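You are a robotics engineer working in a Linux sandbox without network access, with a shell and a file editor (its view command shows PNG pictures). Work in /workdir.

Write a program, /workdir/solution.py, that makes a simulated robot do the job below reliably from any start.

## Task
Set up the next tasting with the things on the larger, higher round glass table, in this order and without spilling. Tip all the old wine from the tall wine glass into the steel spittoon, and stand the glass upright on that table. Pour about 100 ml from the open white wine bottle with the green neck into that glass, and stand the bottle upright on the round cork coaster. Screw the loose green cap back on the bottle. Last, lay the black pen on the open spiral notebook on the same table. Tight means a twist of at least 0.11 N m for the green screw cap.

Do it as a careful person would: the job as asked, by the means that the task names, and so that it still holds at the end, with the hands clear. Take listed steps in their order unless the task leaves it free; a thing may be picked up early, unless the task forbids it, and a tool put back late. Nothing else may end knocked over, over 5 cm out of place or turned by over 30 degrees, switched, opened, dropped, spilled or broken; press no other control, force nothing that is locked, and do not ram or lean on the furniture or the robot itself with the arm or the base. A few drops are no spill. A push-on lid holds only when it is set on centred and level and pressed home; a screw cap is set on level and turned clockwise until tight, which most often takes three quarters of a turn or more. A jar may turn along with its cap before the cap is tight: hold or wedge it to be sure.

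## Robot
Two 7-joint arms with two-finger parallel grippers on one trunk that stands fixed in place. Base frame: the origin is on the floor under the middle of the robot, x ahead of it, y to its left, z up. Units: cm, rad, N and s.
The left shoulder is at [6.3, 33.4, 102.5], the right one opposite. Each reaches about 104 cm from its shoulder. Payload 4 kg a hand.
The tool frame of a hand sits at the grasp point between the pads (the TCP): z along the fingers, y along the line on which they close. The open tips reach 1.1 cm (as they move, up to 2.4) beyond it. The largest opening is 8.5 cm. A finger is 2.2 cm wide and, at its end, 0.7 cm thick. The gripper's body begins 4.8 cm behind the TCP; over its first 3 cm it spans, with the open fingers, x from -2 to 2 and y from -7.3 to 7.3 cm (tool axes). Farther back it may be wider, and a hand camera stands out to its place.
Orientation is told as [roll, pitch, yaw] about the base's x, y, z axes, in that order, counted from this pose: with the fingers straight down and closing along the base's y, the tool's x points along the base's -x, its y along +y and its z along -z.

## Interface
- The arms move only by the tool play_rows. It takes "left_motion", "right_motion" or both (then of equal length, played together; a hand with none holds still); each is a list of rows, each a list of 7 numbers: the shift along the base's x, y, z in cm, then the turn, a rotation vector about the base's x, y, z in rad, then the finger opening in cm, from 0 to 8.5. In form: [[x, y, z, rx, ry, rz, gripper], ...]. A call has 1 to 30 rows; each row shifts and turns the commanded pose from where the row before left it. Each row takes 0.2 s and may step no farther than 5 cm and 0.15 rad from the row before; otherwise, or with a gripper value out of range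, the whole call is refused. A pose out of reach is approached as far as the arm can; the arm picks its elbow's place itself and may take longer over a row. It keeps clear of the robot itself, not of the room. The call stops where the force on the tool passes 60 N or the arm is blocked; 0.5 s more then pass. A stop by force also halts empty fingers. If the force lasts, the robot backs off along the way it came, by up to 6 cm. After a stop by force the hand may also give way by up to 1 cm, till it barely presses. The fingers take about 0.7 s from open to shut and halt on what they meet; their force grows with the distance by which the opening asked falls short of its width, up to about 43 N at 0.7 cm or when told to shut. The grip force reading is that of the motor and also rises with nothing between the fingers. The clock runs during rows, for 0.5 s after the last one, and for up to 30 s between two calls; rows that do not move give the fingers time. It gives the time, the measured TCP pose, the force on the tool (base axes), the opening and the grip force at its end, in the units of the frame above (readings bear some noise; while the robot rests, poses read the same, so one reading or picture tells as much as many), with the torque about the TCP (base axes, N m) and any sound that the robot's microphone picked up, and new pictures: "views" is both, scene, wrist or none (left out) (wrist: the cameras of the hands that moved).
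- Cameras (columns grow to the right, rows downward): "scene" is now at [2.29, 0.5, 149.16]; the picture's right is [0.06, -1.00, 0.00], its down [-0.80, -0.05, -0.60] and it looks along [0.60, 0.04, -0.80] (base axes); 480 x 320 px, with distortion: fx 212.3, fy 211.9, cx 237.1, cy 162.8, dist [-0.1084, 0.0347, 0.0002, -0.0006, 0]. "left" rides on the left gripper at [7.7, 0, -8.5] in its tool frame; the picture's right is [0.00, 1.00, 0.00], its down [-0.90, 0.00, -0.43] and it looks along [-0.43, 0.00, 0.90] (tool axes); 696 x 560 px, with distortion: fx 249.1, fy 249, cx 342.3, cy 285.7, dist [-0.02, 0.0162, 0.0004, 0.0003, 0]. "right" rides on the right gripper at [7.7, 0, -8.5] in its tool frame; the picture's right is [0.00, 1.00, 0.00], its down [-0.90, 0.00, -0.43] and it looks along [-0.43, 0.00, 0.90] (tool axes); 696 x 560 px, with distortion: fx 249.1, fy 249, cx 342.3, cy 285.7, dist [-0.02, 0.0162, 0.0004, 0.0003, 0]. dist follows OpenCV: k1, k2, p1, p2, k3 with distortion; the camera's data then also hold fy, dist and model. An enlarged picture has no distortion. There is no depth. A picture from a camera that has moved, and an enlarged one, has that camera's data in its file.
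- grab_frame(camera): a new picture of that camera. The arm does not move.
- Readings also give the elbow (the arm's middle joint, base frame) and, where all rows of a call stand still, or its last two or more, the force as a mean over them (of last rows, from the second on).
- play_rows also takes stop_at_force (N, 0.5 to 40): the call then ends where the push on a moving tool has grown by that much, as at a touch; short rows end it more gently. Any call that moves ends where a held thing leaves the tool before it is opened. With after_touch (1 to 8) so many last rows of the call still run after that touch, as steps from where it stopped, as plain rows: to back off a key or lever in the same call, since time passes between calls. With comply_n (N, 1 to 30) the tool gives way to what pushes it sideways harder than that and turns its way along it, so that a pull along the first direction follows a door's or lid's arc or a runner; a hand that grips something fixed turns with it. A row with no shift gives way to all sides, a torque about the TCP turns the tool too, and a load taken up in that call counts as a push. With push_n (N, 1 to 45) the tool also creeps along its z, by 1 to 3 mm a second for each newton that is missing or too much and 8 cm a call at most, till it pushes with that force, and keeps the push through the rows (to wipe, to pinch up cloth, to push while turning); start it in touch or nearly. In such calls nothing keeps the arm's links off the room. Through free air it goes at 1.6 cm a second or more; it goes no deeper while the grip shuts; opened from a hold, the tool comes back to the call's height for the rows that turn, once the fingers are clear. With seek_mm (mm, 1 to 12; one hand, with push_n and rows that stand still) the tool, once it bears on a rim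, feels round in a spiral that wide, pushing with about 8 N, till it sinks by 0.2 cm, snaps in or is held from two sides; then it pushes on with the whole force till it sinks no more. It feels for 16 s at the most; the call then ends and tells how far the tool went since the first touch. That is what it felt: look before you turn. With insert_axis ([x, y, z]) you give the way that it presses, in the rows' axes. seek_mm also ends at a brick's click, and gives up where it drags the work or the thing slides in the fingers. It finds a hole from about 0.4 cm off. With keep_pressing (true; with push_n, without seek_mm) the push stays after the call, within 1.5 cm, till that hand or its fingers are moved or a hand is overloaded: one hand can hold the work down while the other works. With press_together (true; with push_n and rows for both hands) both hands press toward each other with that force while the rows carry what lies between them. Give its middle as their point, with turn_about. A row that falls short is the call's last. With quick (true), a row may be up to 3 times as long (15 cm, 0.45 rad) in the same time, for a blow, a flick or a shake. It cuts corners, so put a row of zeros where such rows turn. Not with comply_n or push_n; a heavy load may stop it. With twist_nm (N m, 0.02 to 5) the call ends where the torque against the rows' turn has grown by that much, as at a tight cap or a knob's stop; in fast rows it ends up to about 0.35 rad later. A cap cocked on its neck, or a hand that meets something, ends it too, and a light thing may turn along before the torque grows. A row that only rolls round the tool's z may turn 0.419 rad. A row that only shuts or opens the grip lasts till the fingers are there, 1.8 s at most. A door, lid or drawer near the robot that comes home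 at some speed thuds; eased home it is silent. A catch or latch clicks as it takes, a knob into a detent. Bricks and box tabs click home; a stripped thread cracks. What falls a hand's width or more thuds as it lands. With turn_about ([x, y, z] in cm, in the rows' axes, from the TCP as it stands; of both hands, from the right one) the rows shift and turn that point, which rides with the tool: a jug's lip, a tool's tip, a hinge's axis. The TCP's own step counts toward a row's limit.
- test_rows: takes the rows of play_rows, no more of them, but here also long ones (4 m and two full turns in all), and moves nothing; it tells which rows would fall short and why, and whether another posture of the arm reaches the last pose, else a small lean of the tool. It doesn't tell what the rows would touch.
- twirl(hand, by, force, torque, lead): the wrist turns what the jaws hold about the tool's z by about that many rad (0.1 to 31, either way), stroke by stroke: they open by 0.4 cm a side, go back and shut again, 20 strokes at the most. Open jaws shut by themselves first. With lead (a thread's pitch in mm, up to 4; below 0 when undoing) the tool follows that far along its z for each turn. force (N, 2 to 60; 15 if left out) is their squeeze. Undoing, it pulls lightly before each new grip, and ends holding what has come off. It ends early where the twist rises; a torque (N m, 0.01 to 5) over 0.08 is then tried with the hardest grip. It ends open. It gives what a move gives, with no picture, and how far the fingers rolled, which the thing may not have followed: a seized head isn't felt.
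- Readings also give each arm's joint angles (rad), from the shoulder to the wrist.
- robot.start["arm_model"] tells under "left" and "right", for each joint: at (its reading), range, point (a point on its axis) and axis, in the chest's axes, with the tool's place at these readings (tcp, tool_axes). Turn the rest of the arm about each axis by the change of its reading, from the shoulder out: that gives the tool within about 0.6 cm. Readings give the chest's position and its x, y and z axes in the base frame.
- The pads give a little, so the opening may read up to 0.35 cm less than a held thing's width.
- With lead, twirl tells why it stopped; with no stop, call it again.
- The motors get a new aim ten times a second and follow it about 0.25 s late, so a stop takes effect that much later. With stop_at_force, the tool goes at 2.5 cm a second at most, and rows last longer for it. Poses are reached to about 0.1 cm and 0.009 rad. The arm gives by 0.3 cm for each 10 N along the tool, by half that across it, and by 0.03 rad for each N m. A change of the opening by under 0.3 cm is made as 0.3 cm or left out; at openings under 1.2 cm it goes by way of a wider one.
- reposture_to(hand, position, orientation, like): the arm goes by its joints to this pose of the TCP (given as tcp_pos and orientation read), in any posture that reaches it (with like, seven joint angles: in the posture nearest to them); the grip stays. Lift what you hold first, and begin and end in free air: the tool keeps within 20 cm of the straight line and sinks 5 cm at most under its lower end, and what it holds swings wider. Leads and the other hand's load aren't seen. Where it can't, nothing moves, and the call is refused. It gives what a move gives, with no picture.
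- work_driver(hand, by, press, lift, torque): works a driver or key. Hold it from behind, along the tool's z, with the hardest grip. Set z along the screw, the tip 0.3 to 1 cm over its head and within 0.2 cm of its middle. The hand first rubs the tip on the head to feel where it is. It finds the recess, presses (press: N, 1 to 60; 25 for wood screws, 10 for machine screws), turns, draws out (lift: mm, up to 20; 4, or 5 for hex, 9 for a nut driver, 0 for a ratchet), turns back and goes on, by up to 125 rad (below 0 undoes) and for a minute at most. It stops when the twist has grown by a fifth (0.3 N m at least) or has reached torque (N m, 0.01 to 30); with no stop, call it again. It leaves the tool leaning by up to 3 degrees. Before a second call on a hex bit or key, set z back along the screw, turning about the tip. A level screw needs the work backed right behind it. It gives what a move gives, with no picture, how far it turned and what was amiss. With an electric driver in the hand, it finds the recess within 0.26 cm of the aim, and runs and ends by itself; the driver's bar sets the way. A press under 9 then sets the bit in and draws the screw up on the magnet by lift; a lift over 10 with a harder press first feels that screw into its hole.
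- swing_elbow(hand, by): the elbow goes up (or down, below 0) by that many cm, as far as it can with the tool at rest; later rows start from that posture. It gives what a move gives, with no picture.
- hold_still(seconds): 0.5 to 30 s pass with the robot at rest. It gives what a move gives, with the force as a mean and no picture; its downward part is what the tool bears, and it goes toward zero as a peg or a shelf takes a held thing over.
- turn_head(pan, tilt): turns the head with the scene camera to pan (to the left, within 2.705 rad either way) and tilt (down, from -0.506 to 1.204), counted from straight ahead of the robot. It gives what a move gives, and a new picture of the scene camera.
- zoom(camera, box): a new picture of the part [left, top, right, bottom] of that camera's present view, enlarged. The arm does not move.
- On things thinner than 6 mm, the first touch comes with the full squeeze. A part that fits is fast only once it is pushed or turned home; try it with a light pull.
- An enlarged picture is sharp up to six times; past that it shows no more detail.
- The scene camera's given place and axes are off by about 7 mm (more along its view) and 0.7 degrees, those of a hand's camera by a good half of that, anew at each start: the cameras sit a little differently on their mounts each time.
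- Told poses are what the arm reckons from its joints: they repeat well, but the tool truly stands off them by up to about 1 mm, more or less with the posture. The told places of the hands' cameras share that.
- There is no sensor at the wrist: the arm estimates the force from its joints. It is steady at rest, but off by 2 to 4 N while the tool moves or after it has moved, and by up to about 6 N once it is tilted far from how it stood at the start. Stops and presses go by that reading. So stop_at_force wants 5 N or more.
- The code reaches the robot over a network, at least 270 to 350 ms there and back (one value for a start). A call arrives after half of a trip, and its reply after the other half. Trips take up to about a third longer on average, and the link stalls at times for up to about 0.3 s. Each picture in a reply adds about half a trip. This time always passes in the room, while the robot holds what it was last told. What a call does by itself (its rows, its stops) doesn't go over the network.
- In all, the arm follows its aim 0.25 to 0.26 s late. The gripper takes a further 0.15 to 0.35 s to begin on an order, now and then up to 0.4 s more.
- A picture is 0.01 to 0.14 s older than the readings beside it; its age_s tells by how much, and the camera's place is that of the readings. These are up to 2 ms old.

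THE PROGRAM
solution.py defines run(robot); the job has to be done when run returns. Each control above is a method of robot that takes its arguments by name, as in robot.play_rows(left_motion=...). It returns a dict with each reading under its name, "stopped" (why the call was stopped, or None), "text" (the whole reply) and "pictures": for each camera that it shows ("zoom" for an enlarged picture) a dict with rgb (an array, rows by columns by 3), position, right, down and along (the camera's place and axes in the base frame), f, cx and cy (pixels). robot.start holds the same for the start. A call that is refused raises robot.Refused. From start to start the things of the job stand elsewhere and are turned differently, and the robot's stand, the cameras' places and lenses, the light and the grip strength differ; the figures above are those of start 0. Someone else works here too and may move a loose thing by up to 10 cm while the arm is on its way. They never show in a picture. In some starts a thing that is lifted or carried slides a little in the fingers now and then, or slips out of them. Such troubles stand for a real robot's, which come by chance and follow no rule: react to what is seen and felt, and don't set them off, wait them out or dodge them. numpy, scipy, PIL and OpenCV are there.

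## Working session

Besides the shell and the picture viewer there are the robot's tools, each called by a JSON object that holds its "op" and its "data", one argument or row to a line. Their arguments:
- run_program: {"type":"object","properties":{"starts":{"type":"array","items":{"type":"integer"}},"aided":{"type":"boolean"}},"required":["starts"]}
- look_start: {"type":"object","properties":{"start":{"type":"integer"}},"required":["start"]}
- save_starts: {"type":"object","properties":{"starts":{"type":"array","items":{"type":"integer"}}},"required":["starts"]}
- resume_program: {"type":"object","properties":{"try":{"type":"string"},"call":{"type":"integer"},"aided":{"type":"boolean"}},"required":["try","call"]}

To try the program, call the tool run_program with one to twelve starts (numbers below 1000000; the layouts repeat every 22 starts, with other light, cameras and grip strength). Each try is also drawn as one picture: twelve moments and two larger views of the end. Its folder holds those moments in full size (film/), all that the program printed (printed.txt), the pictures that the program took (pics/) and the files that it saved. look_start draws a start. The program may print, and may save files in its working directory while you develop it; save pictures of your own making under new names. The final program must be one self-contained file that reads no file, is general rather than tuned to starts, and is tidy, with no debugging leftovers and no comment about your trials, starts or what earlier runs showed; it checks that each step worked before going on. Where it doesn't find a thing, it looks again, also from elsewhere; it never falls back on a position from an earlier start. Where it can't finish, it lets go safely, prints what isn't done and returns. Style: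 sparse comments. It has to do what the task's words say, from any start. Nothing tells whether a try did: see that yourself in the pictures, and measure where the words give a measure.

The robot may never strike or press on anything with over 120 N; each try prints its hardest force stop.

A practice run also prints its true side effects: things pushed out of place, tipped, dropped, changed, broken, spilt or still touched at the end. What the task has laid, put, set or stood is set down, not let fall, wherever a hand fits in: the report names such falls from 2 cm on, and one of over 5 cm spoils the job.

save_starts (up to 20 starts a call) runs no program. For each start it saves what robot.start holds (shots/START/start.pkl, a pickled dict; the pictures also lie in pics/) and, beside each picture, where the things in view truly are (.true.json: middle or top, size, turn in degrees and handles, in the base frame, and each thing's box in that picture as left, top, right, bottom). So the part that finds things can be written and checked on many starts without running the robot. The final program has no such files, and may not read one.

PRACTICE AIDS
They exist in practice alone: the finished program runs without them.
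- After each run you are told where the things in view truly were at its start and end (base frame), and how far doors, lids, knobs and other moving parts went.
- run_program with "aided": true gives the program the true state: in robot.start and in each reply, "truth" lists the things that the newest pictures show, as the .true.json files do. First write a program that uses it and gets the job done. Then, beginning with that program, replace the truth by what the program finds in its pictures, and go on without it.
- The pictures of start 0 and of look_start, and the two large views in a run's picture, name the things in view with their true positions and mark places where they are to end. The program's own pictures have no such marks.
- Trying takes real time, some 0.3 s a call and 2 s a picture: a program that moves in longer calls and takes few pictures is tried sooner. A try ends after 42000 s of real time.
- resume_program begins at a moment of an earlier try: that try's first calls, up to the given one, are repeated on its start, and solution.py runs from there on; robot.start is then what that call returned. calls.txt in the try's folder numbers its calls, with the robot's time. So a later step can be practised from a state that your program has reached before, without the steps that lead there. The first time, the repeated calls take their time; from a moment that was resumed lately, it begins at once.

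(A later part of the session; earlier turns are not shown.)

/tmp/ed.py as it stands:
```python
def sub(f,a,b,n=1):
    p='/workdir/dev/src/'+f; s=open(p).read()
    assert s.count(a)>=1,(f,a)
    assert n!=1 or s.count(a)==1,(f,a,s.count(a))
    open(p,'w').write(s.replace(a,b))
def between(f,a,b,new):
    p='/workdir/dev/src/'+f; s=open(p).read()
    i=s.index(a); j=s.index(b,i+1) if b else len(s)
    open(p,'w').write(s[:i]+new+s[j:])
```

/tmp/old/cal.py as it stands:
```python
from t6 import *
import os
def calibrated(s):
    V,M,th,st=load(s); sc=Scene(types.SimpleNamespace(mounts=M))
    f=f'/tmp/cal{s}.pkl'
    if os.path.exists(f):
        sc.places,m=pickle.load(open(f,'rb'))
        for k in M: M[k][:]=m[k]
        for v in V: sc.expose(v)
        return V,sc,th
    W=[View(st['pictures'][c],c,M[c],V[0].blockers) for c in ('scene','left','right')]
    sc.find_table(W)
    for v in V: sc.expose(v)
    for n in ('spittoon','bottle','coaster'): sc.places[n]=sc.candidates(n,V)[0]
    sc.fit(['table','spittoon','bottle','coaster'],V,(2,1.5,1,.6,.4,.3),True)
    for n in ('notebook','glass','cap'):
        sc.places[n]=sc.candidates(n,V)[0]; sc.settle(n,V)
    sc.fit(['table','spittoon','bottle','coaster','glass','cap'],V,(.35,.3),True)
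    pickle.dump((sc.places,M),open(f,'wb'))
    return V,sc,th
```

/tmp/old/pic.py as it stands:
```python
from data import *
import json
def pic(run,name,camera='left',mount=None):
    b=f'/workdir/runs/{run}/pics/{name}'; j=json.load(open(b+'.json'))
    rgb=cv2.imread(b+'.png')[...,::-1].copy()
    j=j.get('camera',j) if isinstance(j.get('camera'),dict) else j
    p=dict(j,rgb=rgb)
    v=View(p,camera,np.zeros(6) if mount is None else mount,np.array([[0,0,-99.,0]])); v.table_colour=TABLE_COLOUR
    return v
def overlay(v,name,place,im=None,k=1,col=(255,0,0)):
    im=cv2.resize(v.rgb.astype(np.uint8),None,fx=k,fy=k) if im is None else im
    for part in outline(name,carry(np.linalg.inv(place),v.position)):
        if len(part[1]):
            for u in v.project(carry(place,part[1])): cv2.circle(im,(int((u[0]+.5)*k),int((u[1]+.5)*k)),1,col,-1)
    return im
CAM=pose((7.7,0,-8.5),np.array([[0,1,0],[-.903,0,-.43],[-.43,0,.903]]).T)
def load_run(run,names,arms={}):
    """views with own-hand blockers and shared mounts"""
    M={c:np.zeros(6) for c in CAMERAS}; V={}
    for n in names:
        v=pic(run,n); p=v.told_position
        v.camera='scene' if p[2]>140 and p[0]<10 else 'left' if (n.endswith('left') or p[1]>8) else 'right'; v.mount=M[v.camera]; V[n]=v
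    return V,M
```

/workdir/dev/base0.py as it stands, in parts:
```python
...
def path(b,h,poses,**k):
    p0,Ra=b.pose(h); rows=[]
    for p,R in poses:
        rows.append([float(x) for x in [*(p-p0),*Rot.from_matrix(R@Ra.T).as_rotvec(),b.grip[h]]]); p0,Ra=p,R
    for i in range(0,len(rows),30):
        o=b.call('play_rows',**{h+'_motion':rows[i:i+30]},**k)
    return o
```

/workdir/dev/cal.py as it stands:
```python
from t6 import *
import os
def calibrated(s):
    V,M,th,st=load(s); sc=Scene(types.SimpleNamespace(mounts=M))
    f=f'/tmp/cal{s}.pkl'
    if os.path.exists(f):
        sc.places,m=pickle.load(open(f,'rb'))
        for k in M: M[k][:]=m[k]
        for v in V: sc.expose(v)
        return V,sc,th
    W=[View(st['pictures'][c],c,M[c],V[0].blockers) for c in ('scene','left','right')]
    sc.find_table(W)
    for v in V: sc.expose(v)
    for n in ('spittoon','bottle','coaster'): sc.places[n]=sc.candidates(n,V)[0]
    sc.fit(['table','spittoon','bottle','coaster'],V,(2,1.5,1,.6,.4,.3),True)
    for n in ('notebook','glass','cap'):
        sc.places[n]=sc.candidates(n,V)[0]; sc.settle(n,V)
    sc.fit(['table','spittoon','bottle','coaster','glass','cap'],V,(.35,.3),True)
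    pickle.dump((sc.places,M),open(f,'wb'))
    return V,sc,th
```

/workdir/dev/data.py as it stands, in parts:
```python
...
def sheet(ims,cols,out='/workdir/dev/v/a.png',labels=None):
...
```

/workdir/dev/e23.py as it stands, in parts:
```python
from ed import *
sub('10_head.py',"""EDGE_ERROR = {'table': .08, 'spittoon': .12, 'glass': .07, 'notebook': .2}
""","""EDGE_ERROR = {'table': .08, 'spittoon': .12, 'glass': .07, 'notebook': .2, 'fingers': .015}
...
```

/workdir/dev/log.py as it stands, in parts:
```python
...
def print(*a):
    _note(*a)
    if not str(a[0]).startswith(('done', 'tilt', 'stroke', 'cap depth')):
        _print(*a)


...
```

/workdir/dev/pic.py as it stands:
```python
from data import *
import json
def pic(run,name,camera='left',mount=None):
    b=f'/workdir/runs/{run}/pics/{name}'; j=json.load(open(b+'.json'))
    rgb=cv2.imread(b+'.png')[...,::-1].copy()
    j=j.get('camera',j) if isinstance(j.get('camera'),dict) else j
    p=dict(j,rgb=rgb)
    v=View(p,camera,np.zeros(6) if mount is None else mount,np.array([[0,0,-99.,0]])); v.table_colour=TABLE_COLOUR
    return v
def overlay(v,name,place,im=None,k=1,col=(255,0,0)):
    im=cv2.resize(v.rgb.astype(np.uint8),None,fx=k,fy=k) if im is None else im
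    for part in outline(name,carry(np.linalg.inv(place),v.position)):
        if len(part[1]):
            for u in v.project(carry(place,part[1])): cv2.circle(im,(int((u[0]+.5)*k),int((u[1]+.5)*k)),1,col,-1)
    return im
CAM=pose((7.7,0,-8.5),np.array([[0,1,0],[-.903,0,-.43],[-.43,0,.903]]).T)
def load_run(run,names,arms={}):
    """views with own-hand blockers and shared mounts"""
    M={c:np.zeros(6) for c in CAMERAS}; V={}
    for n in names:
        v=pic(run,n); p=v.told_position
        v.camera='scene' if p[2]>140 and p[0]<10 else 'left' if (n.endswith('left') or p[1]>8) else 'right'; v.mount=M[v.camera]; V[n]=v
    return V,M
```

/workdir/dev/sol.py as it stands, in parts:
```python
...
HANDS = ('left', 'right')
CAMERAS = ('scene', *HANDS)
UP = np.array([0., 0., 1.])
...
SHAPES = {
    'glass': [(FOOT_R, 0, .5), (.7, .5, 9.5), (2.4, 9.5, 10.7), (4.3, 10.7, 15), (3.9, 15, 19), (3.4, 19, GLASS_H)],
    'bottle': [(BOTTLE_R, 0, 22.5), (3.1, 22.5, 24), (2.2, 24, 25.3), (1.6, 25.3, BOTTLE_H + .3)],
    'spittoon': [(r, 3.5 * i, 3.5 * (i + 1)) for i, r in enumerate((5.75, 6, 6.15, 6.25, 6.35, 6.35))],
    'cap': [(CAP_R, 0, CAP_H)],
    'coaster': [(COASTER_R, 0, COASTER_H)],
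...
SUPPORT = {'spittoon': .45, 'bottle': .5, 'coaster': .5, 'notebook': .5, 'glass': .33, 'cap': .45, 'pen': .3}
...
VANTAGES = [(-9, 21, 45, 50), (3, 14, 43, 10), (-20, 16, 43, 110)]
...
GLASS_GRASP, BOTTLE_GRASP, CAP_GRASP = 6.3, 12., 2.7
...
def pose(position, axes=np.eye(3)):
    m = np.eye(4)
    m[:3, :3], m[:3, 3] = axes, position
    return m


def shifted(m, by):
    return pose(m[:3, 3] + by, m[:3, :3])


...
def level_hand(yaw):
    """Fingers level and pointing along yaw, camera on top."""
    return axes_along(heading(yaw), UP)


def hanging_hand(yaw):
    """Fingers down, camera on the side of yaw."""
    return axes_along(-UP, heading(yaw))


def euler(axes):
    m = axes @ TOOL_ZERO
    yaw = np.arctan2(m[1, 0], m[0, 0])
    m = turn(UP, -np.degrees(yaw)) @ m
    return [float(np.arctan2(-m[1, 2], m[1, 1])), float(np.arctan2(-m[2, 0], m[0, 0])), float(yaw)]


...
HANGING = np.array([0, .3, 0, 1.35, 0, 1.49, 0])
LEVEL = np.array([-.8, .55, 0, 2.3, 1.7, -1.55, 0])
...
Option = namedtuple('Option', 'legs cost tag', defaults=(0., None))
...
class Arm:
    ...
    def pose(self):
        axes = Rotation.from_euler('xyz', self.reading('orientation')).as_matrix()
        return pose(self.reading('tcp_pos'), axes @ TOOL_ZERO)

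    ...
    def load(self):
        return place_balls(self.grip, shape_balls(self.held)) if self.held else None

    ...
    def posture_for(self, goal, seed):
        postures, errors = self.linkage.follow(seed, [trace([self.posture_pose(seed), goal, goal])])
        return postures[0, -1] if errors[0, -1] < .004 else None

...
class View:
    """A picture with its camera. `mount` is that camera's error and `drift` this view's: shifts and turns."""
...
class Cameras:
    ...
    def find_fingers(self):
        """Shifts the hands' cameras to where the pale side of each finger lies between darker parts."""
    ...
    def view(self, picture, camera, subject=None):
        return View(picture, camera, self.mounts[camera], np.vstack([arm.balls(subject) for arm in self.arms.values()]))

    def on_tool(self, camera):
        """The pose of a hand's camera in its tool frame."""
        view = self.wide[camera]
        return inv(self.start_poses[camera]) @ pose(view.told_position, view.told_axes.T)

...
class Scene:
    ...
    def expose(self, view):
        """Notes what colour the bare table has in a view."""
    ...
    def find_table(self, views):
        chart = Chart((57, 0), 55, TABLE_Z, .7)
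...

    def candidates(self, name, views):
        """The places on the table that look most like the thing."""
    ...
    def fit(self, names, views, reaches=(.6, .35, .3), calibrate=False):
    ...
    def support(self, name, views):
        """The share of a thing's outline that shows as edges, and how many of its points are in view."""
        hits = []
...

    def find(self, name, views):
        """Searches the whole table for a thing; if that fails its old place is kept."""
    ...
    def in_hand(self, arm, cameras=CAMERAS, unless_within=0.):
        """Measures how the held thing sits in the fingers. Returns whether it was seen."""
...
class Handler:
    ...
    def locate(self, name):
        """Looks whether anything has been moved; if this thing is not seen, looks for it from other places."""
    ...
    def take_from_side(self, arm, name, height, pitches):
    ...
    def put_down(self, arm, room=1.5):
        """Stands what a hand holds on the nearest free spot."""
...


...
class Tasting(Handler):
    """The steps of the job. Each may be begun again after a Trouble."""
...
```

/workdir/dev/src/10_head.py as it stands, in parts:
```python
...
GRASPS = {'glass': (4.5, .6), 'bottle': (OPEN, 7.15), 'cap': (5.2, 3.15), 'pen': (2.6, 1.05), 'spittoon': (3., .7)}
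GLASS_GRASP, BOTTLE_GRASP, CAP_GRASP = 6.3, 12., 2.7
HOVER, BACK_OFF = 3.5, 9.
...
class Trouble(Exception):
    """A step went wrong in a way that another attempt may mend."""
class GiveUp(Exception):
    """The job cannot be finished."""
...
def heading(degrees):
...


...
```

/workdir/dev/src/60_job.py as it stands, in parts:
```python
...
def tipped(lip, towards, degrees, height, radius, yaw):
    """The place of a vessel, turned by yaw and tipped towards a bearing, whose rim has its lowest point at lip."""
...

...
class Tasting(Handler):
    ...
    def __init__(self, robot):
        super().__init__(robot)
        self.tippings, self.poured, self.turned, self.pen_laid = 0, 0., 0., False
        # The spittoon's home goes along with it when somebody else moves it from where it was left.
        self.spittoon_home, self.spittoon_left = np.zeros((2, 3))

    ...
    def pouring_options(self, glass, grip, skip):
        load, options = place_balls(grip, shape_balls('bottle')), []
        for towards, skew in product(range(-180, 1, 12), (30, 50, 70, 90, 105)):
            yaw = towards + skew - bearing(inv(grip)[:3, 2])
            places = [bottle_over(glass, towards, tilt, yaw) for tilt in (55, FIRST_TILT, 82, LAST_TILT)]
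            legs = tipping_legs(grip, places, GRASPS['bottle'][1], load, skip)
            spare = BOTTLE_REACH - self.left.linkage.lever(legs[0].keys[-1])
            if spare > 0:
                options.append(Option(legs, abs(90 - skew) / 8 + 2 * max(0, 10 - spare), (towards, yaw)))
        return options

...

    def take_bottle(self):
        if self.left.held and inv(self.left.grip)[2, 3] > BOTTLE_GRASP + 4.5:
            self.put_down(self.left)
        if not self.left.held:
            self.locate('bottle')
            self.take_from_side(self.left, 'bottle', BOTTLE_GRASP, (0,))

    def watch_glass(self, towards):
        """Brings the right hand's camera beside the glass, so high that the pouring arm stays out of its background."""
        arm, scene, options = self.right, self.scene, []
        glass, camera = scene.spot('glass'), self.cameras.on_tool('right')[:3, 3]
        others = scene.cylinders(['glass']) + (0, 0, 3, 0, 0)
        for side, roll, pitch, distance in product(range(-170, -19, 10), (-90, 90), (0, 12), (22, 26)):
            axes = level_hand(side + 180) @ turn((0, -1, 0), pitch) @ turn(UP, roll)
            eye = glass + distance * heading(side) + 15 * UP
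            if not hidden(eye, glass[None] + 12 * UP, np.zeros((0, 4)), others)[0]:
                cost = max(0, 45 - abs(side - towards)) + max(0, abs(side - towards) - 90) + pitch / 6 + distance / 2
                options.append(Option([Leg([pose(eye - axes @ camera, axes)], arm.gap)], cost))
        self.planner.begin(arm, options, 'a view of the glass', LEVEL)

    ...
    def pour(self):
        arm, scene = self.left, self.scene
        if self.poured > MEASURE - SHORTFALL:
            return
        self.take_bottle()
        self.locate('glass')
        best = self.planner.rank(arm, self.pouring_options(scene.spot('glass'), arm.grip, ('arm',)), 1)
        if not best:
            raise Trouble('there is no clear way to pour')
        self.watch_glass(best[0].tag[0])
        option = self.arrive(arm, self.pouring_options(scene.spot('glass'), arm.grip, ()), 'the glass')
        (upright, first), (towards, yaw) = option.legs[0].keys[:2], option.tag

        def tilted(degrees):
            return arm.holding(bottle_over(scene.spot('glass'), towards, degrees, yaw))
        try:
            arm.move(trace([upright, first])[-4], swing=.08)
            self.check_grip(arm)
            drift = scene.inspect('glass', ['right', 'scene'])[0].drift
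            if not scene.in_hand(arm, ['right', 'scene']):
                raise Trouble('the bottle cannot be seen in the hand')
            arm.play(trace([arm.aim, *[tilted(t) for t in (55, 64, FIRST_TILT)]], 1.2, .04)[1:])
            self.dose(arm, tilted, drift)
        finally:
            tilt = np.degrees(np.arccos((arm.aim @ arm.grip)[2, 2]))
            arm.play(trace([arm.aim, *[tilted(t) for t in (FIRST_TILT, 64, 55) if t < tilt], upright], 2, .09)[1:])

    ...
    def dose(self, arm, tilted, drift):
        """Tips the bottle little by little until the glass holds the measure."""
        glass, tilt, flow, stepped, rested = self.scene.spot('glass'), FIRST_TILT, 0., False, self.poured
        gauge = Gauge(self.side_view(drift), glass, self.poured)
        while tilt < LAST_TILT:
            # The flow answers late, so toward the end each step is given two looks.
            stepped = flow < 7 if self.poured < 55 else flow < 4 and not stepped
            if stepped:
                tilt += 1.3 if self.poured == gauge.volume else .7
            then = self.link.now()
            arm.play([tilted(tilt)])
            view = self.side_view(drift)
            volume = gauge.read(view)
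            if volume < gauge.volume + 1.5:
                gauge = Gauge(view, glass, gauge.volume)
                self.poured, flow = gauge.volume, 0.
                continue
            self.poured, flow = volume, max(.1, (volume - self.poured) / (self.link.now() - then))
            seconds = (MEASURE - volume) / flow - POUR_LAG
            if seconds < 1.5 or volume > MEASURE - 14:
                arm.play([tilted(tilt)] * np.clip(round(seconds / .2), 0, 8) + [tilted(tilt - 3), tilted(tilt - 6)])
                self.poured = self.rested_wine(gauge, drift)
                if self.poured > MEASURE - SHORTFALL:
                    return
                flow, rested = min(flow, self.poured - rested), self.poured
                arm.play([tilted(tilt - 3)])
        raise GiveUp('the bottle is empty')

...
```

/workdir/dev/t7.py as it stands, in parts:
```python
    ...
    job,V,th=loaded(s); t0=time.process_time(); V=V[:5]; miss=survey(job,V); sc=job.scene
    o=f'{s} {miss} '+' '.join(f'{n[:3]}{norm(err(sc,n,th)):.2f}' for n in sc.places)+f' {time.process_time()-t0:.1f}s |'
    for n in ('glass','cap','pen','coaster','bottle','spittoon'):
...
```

```bash
cd /workdir/dev; cat rep.py seq.py; cat mockall.sh; cat build.sh; cat ed.py; for r in 028_start142 028_start143 028_start144 028_start145 028_start146 028_start147 027_start136 027_start141 026_start132 026_start135; do echo $r $(stat -c %y ../runs/$r/solution.py | cut -c12-19) $(stat -c %y ../runs/$r/calls.txt | cut -c12-19) $(tail -1 ../runs/$r/calls.txt); done
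```

```text
"""Replays a run's survey offline."""
from pic import *
import re,types,ast,os,time
from t6 import err
def truth(s):
    th={}
    for c in CAMERAS:
        j=json.load(open(f'/workdir/shots/{s}/pics/000_{c}.true.json'))
        for t in (j['things'] if isinstance(j,dict) else j): th[t['name']]=t
    return th
def survey_views(run):
    s=int(run.split('start')[1]); st=pickle.load(open(f'/workdir/shots/{s}/start.pkl','rb'))
    robot=types.SimpleNamespace(start=st); job=Handler(robot)
    names=sorted(f[:-4] for f in os.listdir(f'/workdir/runs/{run}/pics') if f.endswith('.png') and not f.startswith('000'))
    def view(n,c):
        b=f'/workdir/runs/{run}/pics/{n}'; j=json.load(open(b+'.json')); j['rgb']=cv2.imread(b+'.png')[...,::-1].copy()
        return job.cameras.view(j,c)
    V=[view(n,c) for n,c in zip(names[:3],CAMERAS)]
    r=dict(st); k=0
    for line in open(f'/workdir/runs/{run}/log.txt'):
        if ' zoom ' in line or 'grab_frame' in line:
            k+=1
            if k==4: break
        m=re.search(r'(left|right) rows \d+ p (\S+) o (\S+) f \S+ m \S+ g (\S+) q (\S+)',line)
        if m:
            h=m[1]
            for key,g in (('tcp_pos',2),('orientation',3),('finger_gap',4),('joint angles',5)): r[f'{h}_{key}']=ast.literal_eval(m[g])
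    job.link.readings=r
    V+=[view(n,c) for n,c in zip(names[3:6],CAMERAS)]
    return job,V,truth(s)
def survey(job,V):
    sc=job.scene; L=['spittoon','bottle','coaster']
    job.cameras.find_fingers(); sc.find_table(list(job.cameras.wide.values()))
    for v in V: sc.expose(v)
    for n in L: sc.places[n]=sc.candidates(n,V)[0]
    sc.fit(['table',*L],V,(2,1.5,1,.6,.4,.3),calibrate=True)
    missing=[n for n in SUPPORT if not sc.find(n,V)]
    sc.fit([n for n in ('table',*SHAPES) if n not in missing],V,(.35,.3),calibrate=True)
    return missing
def errs(sc,th): return ' '.join(f'{n[:3]}{err(sc,n,th).round(2)}' for n in sc.places)
if __name__=='__main__':
    for run in sys.argv[1:]:
        job,V,th=survey_views(run); print(run,survey(job,V),errs(job.scene,th))
        for c,m in job.cameras.mounts.items(): print('  ',c,m[:3].round(2),np.degrees(m[3:]).round(2))
        ims=[]
        for v in V:
            im=None
            for n in ('table',*SHAPES): im=overlay(v,n,job.scene.places[n],im,1.5 if v.camera=='scene' else 1)if v.camera!='scene' else overlay(v,n,job.scene.places[n],im,1.45)
            ims.append(im)
        sheet(ims,3)
# usage: seq.py run:x,y [n]  the last n side views of the pour
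from pic import *
from dmp import rect
import os
exec(open('vol.py').read().split('ims=[];lab=[]')[0].split('import os')[1])
def setup(a):
    run,xy=a.split(':'); foot=at([float(t) for t in xy.split(',')],66)
    W,S=sides(run); w=pic(run,W,'right')
    best=None; sol.DRIFT['right']=np.array([.3,.3,.5,.008,.008,.008])
    for dx,dy in product((-.4,0,.4),repeat=2):
        w.drift[:]=(dx,dy,0,0,0,0)
        P={'glass':pose(foot)}; pr={'glass':(P['glass'],(.03,.03,0,0,0,0))}
        for reach in (1,.6,.4,.3,.2,.2): adjust([Sighting(w,'glass',P['glass'],reach,())],P,pr)
        o,f=Sighting(w,'glass',P['glass'],.5,()).edges(); sc=np.mean(f&(abs(o)<.1))
        if best is None or sc>best[0]: best=sc,P['glass'],w.drift.copy()
    V=[pic(run,s,'right') for s in S]
    for v in V: v.drift=best[2]
    w.drift=best[2]
    return run,S,V,best[1][:3,3],w
def marked(v,foot,z0=8,z1=17,k=.04):
    im,h=rect(v,foot,z0,z1,5.2,k); im=im.copy(); D=apart(v.position,foot); e=v.position[2]-foot[2]; c=int(5.2/k)
    for vol in (50,80,100,120):
        L=np.interp(vol,VOLUMES,LEVELS); r=np.interp(L,LEVELS,RADII); z=e-(e-L)*D/(D-r); y=int((z1-z)/k)
        cv2.line(im,(c-8,y),(c+8,y),(255,0,0) if vol==100 else (0,255,255),1)
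    return im
if __name__=='__main__':
    ims=[];lab=[]
    for a in sys.argv[1:]:
        run,S,V,foot,w=setup(a); G=Gauge(V[0],foot,0.)
        for s,v in list(zip(S,V))[-15:]:
            ims.append(marked(v,foot)); lab.append(f'{run[-3:]} {s[:3]} g{G.read(v):.0f} l{still_wine(v,foot):.0f}')
    sheet(ims,5,labels=lab)
cd /workdir/dev; ./build.sh dev/log.py; export OMP_NUM_THREADS=1; python3 fake.py 22 23 24 25 26 27 28 29 30 31 32 > /tmp/m1.txt 2>&1 &  python3 fake.py 33 34 35 36 37 38 39 41 42 43 > /tmp/m2.txt 2>&1; wait; cat /tmp/m1.txt /tmp/m2.txt | cut -c1-200
#!/bin/bash
# usage: build.sh [extra files appended]
cd /workdir; python3 - "$@" <<'P'
import glob,sys
parts=[open(f).read().strip('\n') for f in sorted(glob.glob('dev/src/*.py'))]
parts=[('\n\n\n'.join(parts)).replace('\n\n\n    def ','\n\n    def ')]
open('dev/sol.py','w').write('\n\n\n'.join(parts)+'\n')
parts+=[open(f).read().strip('\n') for f in sys.argv[1:]]
open('solution.py','w').write('\n\n\n'.join(parts)+'\n')
P
def sub(f,a,b,n=1):
    p='/workdir/dev/src/'+f; s=open(p).read()
    assert s.count(a)>=1,(f,a)
    assert n!=1 or s.count(a)==1,(f,a,s.count(a))
    open(p,'w').write(s.replace(a,b))
def between(f,a,b,new):
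    p='/workdir/dev/src/'+f; s=open(p).read()
    i=s.index(a); j=s.index(b,i+1) if b else len(s)
    open(p,'w').write(s[:i]+new+s[j:])
028_start142 10:50:19 00:00:00 152 246.1 s play_rows
028_start143 10:50:18 00:00:00 245 399.4 s zoom
028_start144 10:50:19 00:00:00 227 381.0 s zoom
028_start145 10:50:50 00:00:00 260 420.8 s zoom
028_start146 10:50:18 00:00:00 227 374.4 s zoom
028_start147 10:50:49 00:00:00 220 366.3 s zoom
027_start136 06:14:11 00:00:00 234 392.6 s zoom
027_start141 06:13:42 00:00:00 228 375.7 s zoom
026_start132 04:29:37 00:00:00 232 373.9 s zoom
026_start135 04:29:37 00:00:00 276 425.2 s zoom
```

```bash
cd /workdir/dev; cat fake.py; head -12 data.py
```

```text
# kinematic stand-in for the robot: tests planning only
from cal import *
import traceback
class Fake:
    class Refused(Exception): pass
    def __init__(s,start): s.start=start; s.r={k:v for k,v in start.items()}; s.job=None; s.calls=0; s.width=None
    def setq(s,h,q):
        m=s.job.arms[h].posture_pose(q); s.r=dict(s.r); s.r[h+'_tcp_pos']=m[:3,3]; s.r[h+'_orientation']=euler(m[:3,:3]); s.r[h+'_joint angles']=q
        s.r[h+" joints allow a turn about the tool's z of"]=[3.1-q[6],q[6]+3.1]
    def keys(s,h,rows):
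        m=s.job.arms[h].aim; K=[m]
        for r in rows: m=pose(m[:3,3]+r[:3],Rotation.from_rotvec(r[3:6]).as_matrix()@m[:3,:3]); K.append(m)
        return K
    def play_rows(s,left_motion=None,right_motion=None,stop_at_force=None,**k):
        h='left' if left_motion else 'right'; rows=left_motion or right_motion; a=s.job.arms[h]; s.calls+=1
        assert len(rows)<=30 and all(np.linalg.norm(r[:3])<=5 and np.linalg.norm(r[3:6])<=(.419 if abs(unit(np.array(r[3:6])+1e-12)@a.aim[:3,2])>.999 else .15)+1e-6 for r in rows),rows
        K=s.keys(h,rows); stopped=None
        if stop_at_force and stop_at_force!=6 and a.held:
            z={'glass':66,'bottle':66.6,'cap':97.0,'spittoon':66}[a.held]
            z-=.7*(a.held=='cap'); n=[i for i,m in enumerate(K) if (m@a.grip)[2,3]<z]
            if n: K=K[:n[0]+1]; stopped='as was asked'
        q,e=a.linkage.follow(a.joints,[trace(K+[K[-1]])]); s.setq(h,q[0,-1])
        if e.max()>.01: print('   !! lag',e.max().round(3))
        s.r[h+'_finger_gap']=rows[-1][6] or (a.width if a.held else s.width); s.r["time_s"]+=sum(max(.2,np.linalg.norm(r[:3])/2.5*bool(stop_at_force)) for r in rows)+.85; s.r['stopped']=stopped
        return s.r
    def test_rows(s,**k): return {'text':'every row is in reach'}
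    def hold_still(s,seconds): return s.r
    def reposture_to(s,hand,position,orientation,like): s.calls+=1; d=np.abs(s.job.arms[hand].joints-like).max(); s.setq(hand,np.array(like)); s.r['stopped']=None; s.r['time_s']+=.85+d/.33; return s.r
def mock(s,verbose=True,edit=None):
    V,sc,th=calibrated(s); st=load(s)[3]; f=Fake(st); job=f.job=Tasting(f); S=job.scene
    S.places=dict(sc.places); t=th['black ballpoint pen']; S.places['pen']=pose(at(t['centre'],66),turn(UP,t['yaw']+90))
    if sc.ink(V)<0: S.places['notebook']=rolled(S.places['notebook'],180)
    if edit: edit(S)
    S.watch=S.overview=lambda *a:[]; S.inspect=lambda *a,**k:[types.SimpleNamespace(camera='scene',drift=0)]; S.in_hand=S.confirm=S.find=lambda *a,**k:True; S.close_up=lambda *a:[]
    job.side_view=lambda d:None
    def dose(arm,tilted,drift): arm.move(*[tilted(t) for t in (80,92)]); job.poured=100; f.tp=f.r['time_s']
    job.dose=dose; cnt=[0]; L=np.random.rand(40,40)
    def label(): cnt[0]+=1; return L if cnt[0]<4 else np.random.rand(40,40)
    job.label=label
    take=job.take
    def take2(arm,name,*a,**k): f.width=GRASPS[name][1]; return take(arm,name,*a,**k)
    job.take=take2
    begin=job.planner.begin; log=[]
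    def begin2(arm,options,what,*a,**k):
        t0=time.process_time(); o=begin(arm,options,what,*a,**k); log.append(f'{what.split()[-1][:3]}{arm.name[0].upper()}:{o.cost:.0f}'+('' if a or 'place' in what or what in('the glass','the spittoon') else '*')); return o
    job.planner.begin=begin2
    job.go_above(0); t0=time.process_time(); f.tp=0
    sol.print=lambda *a:log.append('\n    '+' '.join(map(str,a))) if a[0].startswith('Setback') else None
    for step,_ in job.steps()[1:]:
        r=job.attempt(step,3)
        if r: log.append(f'\n    FAIL {step.__name__}: {r}'); break
    g=S.places.get('glass')
    print(s,f'{time.process_time()-t0:.0f}s calls {f.calls} t{f.tp:.0f}+{f.r["time_s"]-f.tp:.0f}',(g[:2,3]-S.spot('table')[:2]).round() if g is not None else '',' '.join(log),flush=True)
    return job
if __name__=='__main__':
    for s in [int(a) for a in sys.argv[1:]] or STARTS: mock(s)
import glob,pickle,sys,numpy as np,cv2
sys.path.insert(0,'/workdir/dev')
import sol
from sol import *
FILES={int(f.split('start')[1].split('/')[0]):f for f in sorted(glob.glob('/workdir/runs/*/survey.pkl'))}
STARTS=sorted(FILES)
def load(s):
    d=pickle.load(open(FILES[s],'rb'))
    mounts={n:np.zeros(6) for n in ('scene','left','right')}
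    views=[View(v,v['camera'],mounts[v['camera']],v['blockers']) for v in d['views']]
    return views,mounts,d['truth'],d['start']
def sheet(ims,cols,out='/workdir/dev/v/a.png',labels=None):
```

{"op": "save_starts", "data": {
  "starts": [132,133,134,135,136,137,138,139,140,141,142,143,144,145,146,147]
}}

```text
shots/132: start.pkl, pics/000_scene.true.json, pics/000_right.true.json, pics/000_left.true.json
shots/133: start.pkl, pics/000_scene.true.json, pics/000_right.true.json, pics/000_left.true.json
shots/134: start.pkl, pics/000_scene.true.json, pics/000_right.true.json, pics/000_left.true.json
shots/135: start.pkl, pics/000_scene.true.json, pics/000_right.true.json, pics/000_left.true.json
shots/136: start.pkl, pics/000_scene.true.json, pics/000_right.true.json, pics/000_left.true.json
shots/137: start.pkl, pics/000_scene.true.json, pics/000_right.true.json, pics/000_left.true.json
shots/138: start.pkl, pics/000_scene.true.json, pics/000_right.true.json, pics/000_left.true.json
shots/139: start.pkl, pics/000_scene.true.json, pics/000_right.true.json, pics/000_left.true.json
shots/140: start.pkl, pics/000_scene.true.json, pics/000_right.true.json, pics/000_left.true.json
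shots/141: start.pkl, pics/000_scene.true.json, pics/000_right.true.json, pics/000_left.true.json
shots/142: start.pkl, pics/000_scene.true.json, pics/000_right.true.json, pics/000_left.true.json
shots/143: start.pkl, pics/000_scene.true.json, pics/000_right.true.json, pics/000_left.true.json
shots/144: start.pkl, pics/000_scene.true.json, pics/000_right.true.json, pics/000_left.true.json
shots/145: start.pkl, pics/000_scene.true.json, pics/000_right.true.json, pics/000_left.true.json
shots/146: start.pkl, pics/000_scene.true.json, pics/000_right.true.json, pics/000_left.true.json
shots/147: start.pkl, pics/000_scene.true.json, pics/000_right.true.json, pics/000_left.true.json
```

```bash
cd /workdir; for r in 028_start142 028_start143 028_start145 028_start147 027_start136 027_start141 026_start132 026_start135; do echo $r $(ls -l --time-style=full-iso runs/$r | awk '{print $9, substr($7,1,8)}' | tr '\n' ' '); done; ls runs/028_start142/pics | grep png | sed -n 1,12p | tr '\n' ' '; ls runs/028_start142/pics | grep png | sed -n 45,75p | tr '\n' ' '; nproc
```

```text
028_start142 calls.txt 00:00:00 film 12:14:15 film.png 00:00:00 pics 12:06:10 printed.txt 12:03:22 solution.py 10:50:19
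028_start143 calls.txt 00:00:00 film 13:09:31 film.png 00:00:00 pics 13:08:06 printed.txt 13:08:07 solution.py 10:50:18
028_start145 calls.txt 00:00:00 film 13:20:39 film.png 00:00:00 pics 13:19:09 printed.txt 13:19:09 solution.py 10:50:50
028_start147 calls.txt 00:00:00 film 12:57:10 film.png 00:00:00 pics 12:55:45 printed.txt 12:55:46 solution.py 10:50:49
027_start136 calls.txt 00:00:00 film 08:42:59 film.png 00:00:00 pics 08:42:26 printed.txt 08:42:26 solution.py 06:14:11
027_start141 calls.txt 00:00:00 film 08:50:33 film.png 00:00:00 pics 08:49:05 printed.txt 08:49:05 solution.py 06:13:42
026_start132 calls.txt 00:00:00 film 06:07:38 film.png 00:00:00 pics 06:06:30 printed.txt 06:06:30 solution.py 04:29:37
026_start135 calls.txt 00:00:00 film 05:51:15 film.png 00:00:00 pics 05:50:37 printed.txt 05:50:37 solution.py 04:29:37
000_left.png 000_right.png 000_scene.png 001_zoom.png 002_zoom.png 003_zoom.png 010_zoom.png 011_zoom.png 012_zoom.png 013_zoom.png 015_zoom.png 016_zoom.png 087_right.png 088_zoom.png 089_zoom.png 094_zoom.png 095_left.png 096_right.png 103_zoom.png 104_left.png 105_right.png 107_zoom.png 108_zoom.png 109_zoom.png 110_zoom.png 113_zoom.png 115_zoom.png 117_zoom.png 119_zoom.png 121_zoom.png 123_zoom.png 125_zoom.png 128_zoom.png 130_zoom.png 132_zoom.png 134_zoom.png 136_zoom.png 138_zoom.png 141_zoom.png 143_zoom.png 145_zoom.png 147_zoom.png 149_zoom.png 2
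```

```bash
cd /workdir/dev
cat > g21.py <<'E'
"""in_hand on the overview pictures after the bottle's lift / after the pour"""
from pic import *
import os,types,time
def names(run): return sorted(f[:-4] for f in os.listdir(f'/workdir/runs/{run}/pics') if f.endswith('.png') and not f.startswith('000'))
def raw(run,n):
    b=f'/workdir/runs/{run}/pics/{n}'; j=json.load(open(b+'.json')); j['rgb']=cv2.imread(b+'.png')[...,::-1].copy(); return j
def set_arm(job,h,j,seed,gap):
    v=View(j,h,np.zeros(6),None); t=pose(v.told_position,v.told_axes.T)@inv(job.cameras.on_tool(h))
    a=job.arms[h]; q=a.posture_for(t,seed); r=dict(job.link.readings)
    r[h+'_tcp_pos']=t[:3,3]; r[h+'_orientation']=euler(t[:3,:3]); r[h+'_joint angles']=seed if q is None else q; r[h+'_finger_gap']=gap
    job.link.readings=r; a.aim=t
def replay(run):
    s=int(run.split('start')[1]); st=pickle.load(open(f'/workdir/shots/{s}/start.pkl','rb'))
    job=Tasting(types.SimpleNamespace(start=st)); N=names(run); sc=job.scene
    V=[job.cameras.view(raw(run,n),c) for n,c in zip(N[:3],CAMERAS)]
    job.cameras.find_fingers(); sc.find_table(list(job.cameras.wide.values()))
    for h,n in zip(HANDS,N[4:6]):
        j=raw(run,n); p=np.array(j['position']); a=job.arms[h]
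        ahead,aside,height,yaw=VANTAGES[0]; t=pose((0,0,0),hanging_hand(yaw*a.side)); t=shifted(t,p-(t@job.cameras.on_tool(h))[:3,3])
        q=a.posture_for(t,HANGING); r=dict(job.link.readings); r[h+'_tcp_pos']=t[:3,3]; r[h+'_orientation']=euler(t[:3,:3]); r[h+'_joint angles']=q; job.link.readings=r
    V+=[job.cameras.view(raw(run,n),c) for n,c in zip(N[3:6],CAMERAS)]
    L=['spittoon','bottle','coaster']
    for v in V: sc.expose(v)
    for n in L: sc.places[n]=sc.candidates(n,V)[0]
    sc.fit(['table',*L],V,(2,1.5,1,.6,.4,.3),calibrate=True)
    missing=[n for n in SUPPORT if not sc.find(n,V)]
    sc.fit([n for n in ('table',*SHAPES) if n not in missing],V,(.35,.3),calibrate=True)
    return job,N
if __name__=='__main__':
  ims=[];lab=[]
  for run in sys.argv[1:]:
    job,N=replay(run); sc=job.scene; arm=job.left; sc.places.pop('bottle'); sc.places.pop('glass'); out=[]
    for i,n in enumerate(N):
        if n.endswith('left'):
            v=pic(run,n); t=pose(v.told_position,v.told_axes.T)@inv(CAM)
            if t[2,0]>.85 and 81<t[2,3]<87 and N[i+1].endswith('right'):
                set_arm(job,'left',raw(run,n),LEVEL,7.1); set_arm(job,'right',raw(run,N[i+1]),LEVEL,4.5)
                arm.held,arm.grip='bottle',inv(pose(BOTTLE_GRASP*UP,level_hand(0)))
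                V=[sc.expose(job.cameras.view(raw(run,m),c,'bottle')) for m,c in zip(N[i-1:i+2],CAMERAS)]
                for cams in (CAMERAS,):
                    sc.close_up=lambda name,cameras,margin=0:[v for v in V if v.camera in cameras]
                    t0=time.process_time(); ok=sc.in_hand(arm,cams)
                    sc.places['bottle']=arm.pose@arm.grip; sh=sc.support('bottle',V); pl=sc.places.pop('bottle')
                    out.append(f'{n[:3]} {"ok" if ok else "NO"} h{inv(arm.grip)[2,3]:.1f} p{np.degrees(np.arcsin(arm.grip[2,2])):.0f} s{sh[0]:.2f}/{sh[1]}')
                if len(out)==1: ims+=[overlay(V[0],'bottle',pl)]; lab+=[run[-3:]]
    print(run,' | '.join(out),f'{time.process_time()-t0:.1f}s',flush=True)
  sheet(ims,4,labels=lab,out=f'/workdir/dev/v/{os.environ.get("O","a")}.png')
E
export OMP_NUM_THREADS=1; R=($(ls ../runs | grep -E '^02[678]')); (O=a python3 g21.py ${R[@]:0:8} > /tmp/a.txt 2>&1 &  O=b python3 g21.py ${R[@]:8:8} > /tmp/b.txt 2>&1; wait); cat /tmp/a.txt /tmp/b.txt
```

```text
026_start132 095 ok h12.1 p-0 s0.70/114 | 103 ok h12.1 p-0 s0.85/109 | 169 ok h12.1 p0 s0.87/105 | 174 ok h12.2 p0 s0.70/112 0.3s
026_start133 105 ok h11.8 p-0 s0.55/118 | 159 ok h11.7 p-0 s0.54/119 | 165 ok h11.8 p0 s0.54/110 0.3s
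026_start134 096 ok h11.9 p1 s0.70/110 | 104 ok h12.0 p0 s0.71/119 | 155 ok h12.0 p0 s0.69/119 | 160 ok h12.1 p0 s0.34/110 0.3s
026_start135 096 ok h11.9 p0 s0.64/108 | 104 ok h11.8 p-0 s0.70/105 | 157 ok h11.8 p-0 s0.43/104 | 163 ok h11.9 p0 s0.71/120 0.3s
027_start136 095 ok h11.7 p-0 s0.42/85 | 103 ok h11.9 p-0 s0.31/118 | 158 ok h11.9 p0 s0.57/120 | 164 ok h11.8 p-0 s0.53/119 0.3s
027_start137 098 ok h11.7 p-0 s0.53/117 | 108 ok h11.9 p-0 s0.36/123 | 162 ok h12.0 p-0 s0.49/123 | 168 ok h11.9 p-0 s0.21/121 0.3s
027_start138 103 ok h11.9 p0 s0.80/110 | 163 ok h12.0 p0 s0.74/110 | 168 ok h11.9 p-0 s0.58/113 0.3s
027_start139 095 ok h15.5 p-0 s0.74/117 | 103 ok h15.9 p-0 s0.75/114 | 156 ok h15.7 p-1 s0.73/110 | 162 ok h15.8 p-1 s0.71/115 0.3s
027_start140 096 ok h11.9 p-0 s0.71/86 | 104 ok h12.0 p0 s0.70/116 | 164 ok h12.0 p0 s0.68/117 | 170 ok h11.9 p0 s0.65/119 0.3s
027_start141 095 ok h11.5 p0 s0.60/121 | 104 ok h12.1 p0 s0.64/117 | 165 ok h12.1 p0 s0.66/117 | 170 ok h12.2 p0 s0.49/123 0.3s
028_start142 095 ok h14.5 p0 s0.77/106 | 104 ok h14.7 p-1 s0.69/107 | 162 ok h14.8 p-25 s0.55/53 | 169 NO h12.0 p0 s0.14/69 0.3s
028_start143 113 ok h11.9 p1 s0.63/119 | 121 ok h11.9 p0 s0.75/116 | 179 ok h11.9 p0 s0.62/116 | 184 ok h11.8 p0 s0.74/120 0.3s
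028_start144 104 ok h11.9 p-0 s0.42/118 | 159 ok h11.8 p-0 s0.43/118 | 165 ok h12.1 p-1 s0.60/116 0.3s
028_start145 100 ok h11.9 p0 s0.78/117 | 108 ok h12.0 p-0 s0.78/115 | 169 ok h12.0 p-0 s0.72/115 | 174 ok h13.1 p-2 s0.53/117 | 200 ok h11.9 p0 s0.56/117 | 205 ok h12.0 p0 s0.51/117 0.3s
028_start146 103 ok h11.9 p0 s0.81/113 | 165 ok h11.9 p0 s0.83/113 | 170 ok h11.7 p0 s0.73/119 0.3s
028_start147 096 ok h11.8 p-0 s0.70/119 | 104 ok h11.8 p0 s0.58/115 | 157 ok h11.9 p0 s0.76/114 | 163 ok h11.9 p-0 s0.77/120 0.3s
```

```bash
cd /workdir/dev; cat > /tmp/e.py <<'E'
import sys; sys.path.insert(0,'/workdir/dev')
from ed import *
between('60_job.py',"    def take_bottle(self):","    def watch_glass",'''    def take_bottle(self):
        if not self.left.held:
            self.locate('bottle')
            self.take_from_side(self.left, 'bottle', BOTTLE_GRASP, (0,))
        self.scene.in_hand(self.left, CAMERAS, 1)

    def bottle_askew(self):
        """Held away from its centre of mass, the bottle pivots in the jaws once it is tipped."""
        grip = self.left.grip
        return inv(grip)[2, 3] - BOTTLE_GRASP > 1.5 + self.regrips / 2 or abs(grip[2, 2]) > .2

''')
sub('60_job.py',"self.tippings, self.poured, self.turned, self.pen_laid = 0, 0., 0., False","self.tippings, self.regrips, self.poured, self.turned, self.pen_laid = 0, 0, 0., 0., False")
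sub('60_job.py',"""        self.take_bottle()
        self.locate('glass')
""","""        self.take_bottle()
        if self.bottle_askew():
            self.put_down(arm)
            self.regrips += 1
            raise Trouble('the bottle had slid in the fingers and was put down for a new grip')
        self.locate('glass')
""")
sub('60_job.py',"""                raise Trouble('the bottle cannot be seen in the hand')
""","""                raise Trouble('the bottle cannot be seen in the hand')
            if self.bottle_askew():
                raise Trouble('the bottle has slid in the fingers')
""")
sub('60_job.py',"raise GiveUp('the bottle is empty')","raise Trouble('no more wine comes out of the bottle')")
sub('60_job.py',"options.append(Option(legs, abs(90 - skew) / 8 + 2 * max(0, 10 - spare), (towards, yaw)))",
"options.append(Option(legs, 20 * heading(skew)[0] ** 2 + 2 * max(0, 10 - spare), (towards, yaw)))")
sub('10_head.py',"GLASS_GRASP, BOTTLE_GRASP, CAP_GRASP = 6.3, 12., 2.7","GLASS_GRASP, BOTTLE_GRASP, CAP_GRASP = 6.3, 11.5, 2.7")
E
python3 /tmp/e.py; cp /tmp/m1.txt /tmp/m1_old.txt; cp /tmp/m2.txt /tmp/m2_old.txt; cat /tmp/m1_old.txt /tmp/m2_old.txt | cut -c1-200; echo; bash mockall.sh; ./build.sh
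```

```text
22 8s calls 74 t123+137 [-15. -15.] glaR:0 spiR:33 glaR:8 botL:0 glaR:21 glaL:61 botL:0 capL:21 botL:174 penR:94 notR:34
23 8s calls 89 t117+172 [-21.  -6.] glaR:0 spiR:40 glaR:3 botL:0 glaR:11 glaL:58 botL:23 capL:23 botL:174 spiR:9 spiR:10 penR:85 notR:17 spiR:2 spiR:4
24 8s calls 83 t121+153 [-16. -14.] glaR:0 spiR:33 glaR:24 botL:0 glaR:20 glaL:63 botL:0 capL:21 botL:174 spiR:5 spiR:5 penL:108 notL:15
25 8s calls 90 t117+174 [-15. -15.] glaR:0 spiR:44 glaR:10 botL:0 glaR:20 glaL:61 botL:1 capL:21 botL:174 spiR:7 spiR:8 penL:93 notL:9 spiR:0 spiR:0
26 8s calls 77 t122+150 [-18. -12.] glaR:0 spiR:33 glaR:18 botL:0 glaR:11 glaL:64 botL:0 capL:21 botL:174 penL:69 notL:10
27 7s calls 74 t121+137 [-18. -12.] glaR:0 spiR:33 glaR:24 botL:0 glaR:11 glaL:66 botL:0 capL:21 botL:174 penR:69 notR:12
28 6s calls 74 t121+139 [-15. -15.] glaR:0 spiR:33 glaR:8 botL:0 glaR:22 glaL:61 botL:1 capL:21 botL:174 penR:88 notR:13
29 9s calls 93 t114+191 [-16. -14.] glaR:0 spiR:53 glaR:29 botL:0 glaR:14 glaL:69 botL:0 capL:21 botL:174 spiR:5 spiR:5 penL:77 notL:15 spiR:0 spiR:0
30 7s calls 76 t121+142 [-19. -10.] glaR:0 spiR:33 glaR:14 botL:18 glaR:11 glaL:65 botL:1 capL:21 botL:174 penR:69 notR:10
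31 7s calls 74 t125+139 [-12.  -8.] glaR:0 spiR:33 glaR:73 botL:0 glaR:11 glaL:69 botL:1 capL:21 botL:174 penR:69 notR:9
32 7s calls 75 t122+141 [-15. -12.] glaR:5 spiR:33 glaR:88 botL:19 glaR:11 glaL:77 botL:3 capL:21 botL:174 penR:71 notR:9
33 11s calls 76 t124+149 [-20.  -8.] glaR:0 spiR:33 glaR:29 botL:15 glaR:11 glaL:60 botL:4 capL:21 botL:174 penR:68 notR:10
34 8s calls 83 t117+163 [-18. -12.] glaR:0 spiR:33 glaR:5 botL:0 glaR:13 glaL:60 botL:1 capL:21 botL:174 spiR:3 spiR:3 penR:95 notR:18
35 9s calls 77 t134+142 [-18. -12.] glaR:7 spiR:33 glaR:42 botL:2 glaR:11 glaL:72 botL:1 capL:21 botL:174 penL:75 notL:9
36 7s calls 76 t121+149 [-15. -15.] glaR:0 spiR:33 glaR:31 botL:0 glaR:24 glaL:61 botL:1 capL:21 botL:174 penR:116 notR:38
37 7s calls 75 t124+139 [-19. -10.] glaR:0 spiR:34 glaR:10 botL:0 glaR:11 glaL:59 botL:0 capL:21 botL:174 penR:74 notR:11
38 8s calls 75 t122+139 [-19. -10.] glaR:0 spiR:33 glaR:19 botL:0 glaR:11 glaL:63 botL:0 capL:21 botL:174 penR:75 notR:16
39 9s calls 77 t124+149 [-19. -10.] glaR:2 spiR:33 glaR:8 botL:0 glaR:11 glaL:59 botL:1 capL:21 botL:174 penR:71 notR:72
41 8s calls 83 t143+146 [-19.  -3.] spiR:23 spiR:33 glaR:0 spiR:34 glaR:1 botL:2 glaR:11 glaL:58 botL:26 capL:21 botL:174 penR:76 notR:10
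42 7s calls 77 t120+143 [-16. -14.] glaR:0 spiR:34 glaR:48 botL:0 glaR:11 glaL:70 botL:1 capL:21 botL:174 penL:70 notL:9
43 8s calls 80 t120+164 [-15. -15.] glaR:0 spiR:33 glaR:16 botL:0 glaR:14 glaL:64 botL:0 capL:21 botL:174 penR:109 notR:35

22 8s calls 74 t123+137 [-15. -15.] glaR:0 spiR:33 glaR:11 botL:0 glaR:21 glaL:61 botL:0 capL:21 botL:174 penR:94 notR:34
23 8s calls 89 t117+172 [-21.  -6.] glaR:0 spiR:40 glaR:2 botL:0 glaR:11 glaL:58 botL:23 capL:23 botL:174 spiR:9 spiR:10 penR:85 notR:17 spiR:2 spiR:4
24 9s calls 82 t121+152 [-16. -14.] glaR:0 spiR:33 glaR:25 botL:0 glaR:20 glaL:65 botL:1 capL:21 botL:174 spiR:5 spiR:5 penL:108 notL:15
25 8s calls 90 t117+175 [-15. -15.] glaR:0 spiR:44 glaR:14 botL:0 glaR:20 glaL:61 botL:1 capL:21 botL:174 spiR:7 spiR:8 penL:93 notL:9 spiR:0 spiR:0
26 9s calls 77 t122+151 [-18. -12.] glaR:0 spiR:33 glaR:25 botL:0 glaR:11 glaL:67 botL:0 capL:21 botL:174 penL:69 notL:10
27 6s calls 74 t121+138 [-18. -12.] glaR:0 spiR:33 glaR:31 botL:0 glaR:11 glaL:70 botL:1 capL:21 botL:174 penR:69 notR:12
28 6s calls 74 t121+139 [-15. -15.] glaR:0 spiR:33 glaR:11 botL:0 glaR:22 glaL:61 botL:1 capL:21 botL:174 penR:88 notR:13
29 9s calls 93 t114+191 [-16. -14.] glaR:0 spiR:53 glaR:38 botL:0 glaR:14 glaL:72 botL:0 capL:21 botL:174 spiR:5 spiR:5 penL:77 notL:15 spiR:0 spiR:0
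30 8s calls 75 t125+138 [-19. -10.] glaR:0 spiR:33 glaR:20 botL:23 glaR:11 glaL:76 botL:1 capL:21 botL:174 penR:69 notR:10
31 7s calls 75 t125+140 [-19. -10.] glaR:0 spiR:33 glaR:31 botL:0 glaR:11 glaL:73 botL:1 capL:21 botL:174 penR:69 notR:9
32 7s calls 75 t122+141 [-15. -12.] glaR:5 spiR:33 glaR:90 botL:23 glaR:11 glaL:80 botL:1 capL:21 botL:174 penR:71 notR:9
33 12s calls 77 t131+154 [-20.  -8.] glaR:0 spiR:33 glaR:29 botL:18 glaR:11 glaL:84 botL:12 capL:21 botL:174 penR:68 notR:10
34 8s calls 83 t117+163 [-18. -12.] glaR:0 spiR:33 glaR:9 botL:0 glaR:13 glaL:60 botL:1 capL:21 botL:174 spiR:3 spiR:3 penR:95 notR:18
35 10s calls 77 t134+142 [-18. -12.] glaR:7 spiR:33 glaR:46 botL:3 glaR:11 glaL:77 botL:1 capL:21 botL:174 penL:75 notL:9
36 7s calls 76 t121+149 [-15. -15.] glaR:0 spiR:33 glaR:32 botL:0 glaR:24 glaL:61 botL:1 capL:21 botL:174 penR:116 notR:38
37 8s calls 75 t124+139 [-19. -10.] glaR:0 spiR:34 glaR:8 botL:0 glaR:11 glaL:59 botL:0 capL:21 botL:174 penR:74 notR:11
38 7s calls 75 t123+140 [-19. -10.] glaR:0 spiR:33 glaR:26 botL:0 glaR:11 glaL:66 botL:1 capL:21 botL:174 penR:75 notR:16
39 9s calls 77 t124+149 [-19. -10.] glaR:2 spiR:33 glaR:11 botL:0 glaR:11 glaL:58 botL:1 capL:21 botL:174 penR:71 notR:72
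41 8s calls 83 t143+146 [-19.  -3.] spiR:23 spiR:33 glaR:0 spiR:34 glaR:1 botL:3 glaR:11 glaL:58 botL:27 capL:21 botL:174 penR:76 notR:10
42 7s calls 77 t120+143 [-16. -14.] glaR:0 spiR:34 glaR:55 botL:0 glaR:11 glaL:73 botL:1 capL:21 botL:174 penL:70 notL:9
43 8s calls 80 t120+164 [-15. -15.] glaR:0 spiR:33 glaR:19 botL:0 glaR:14 glaL:67 botL:1 capL:21 botL:174 penR:109 notR:35
```

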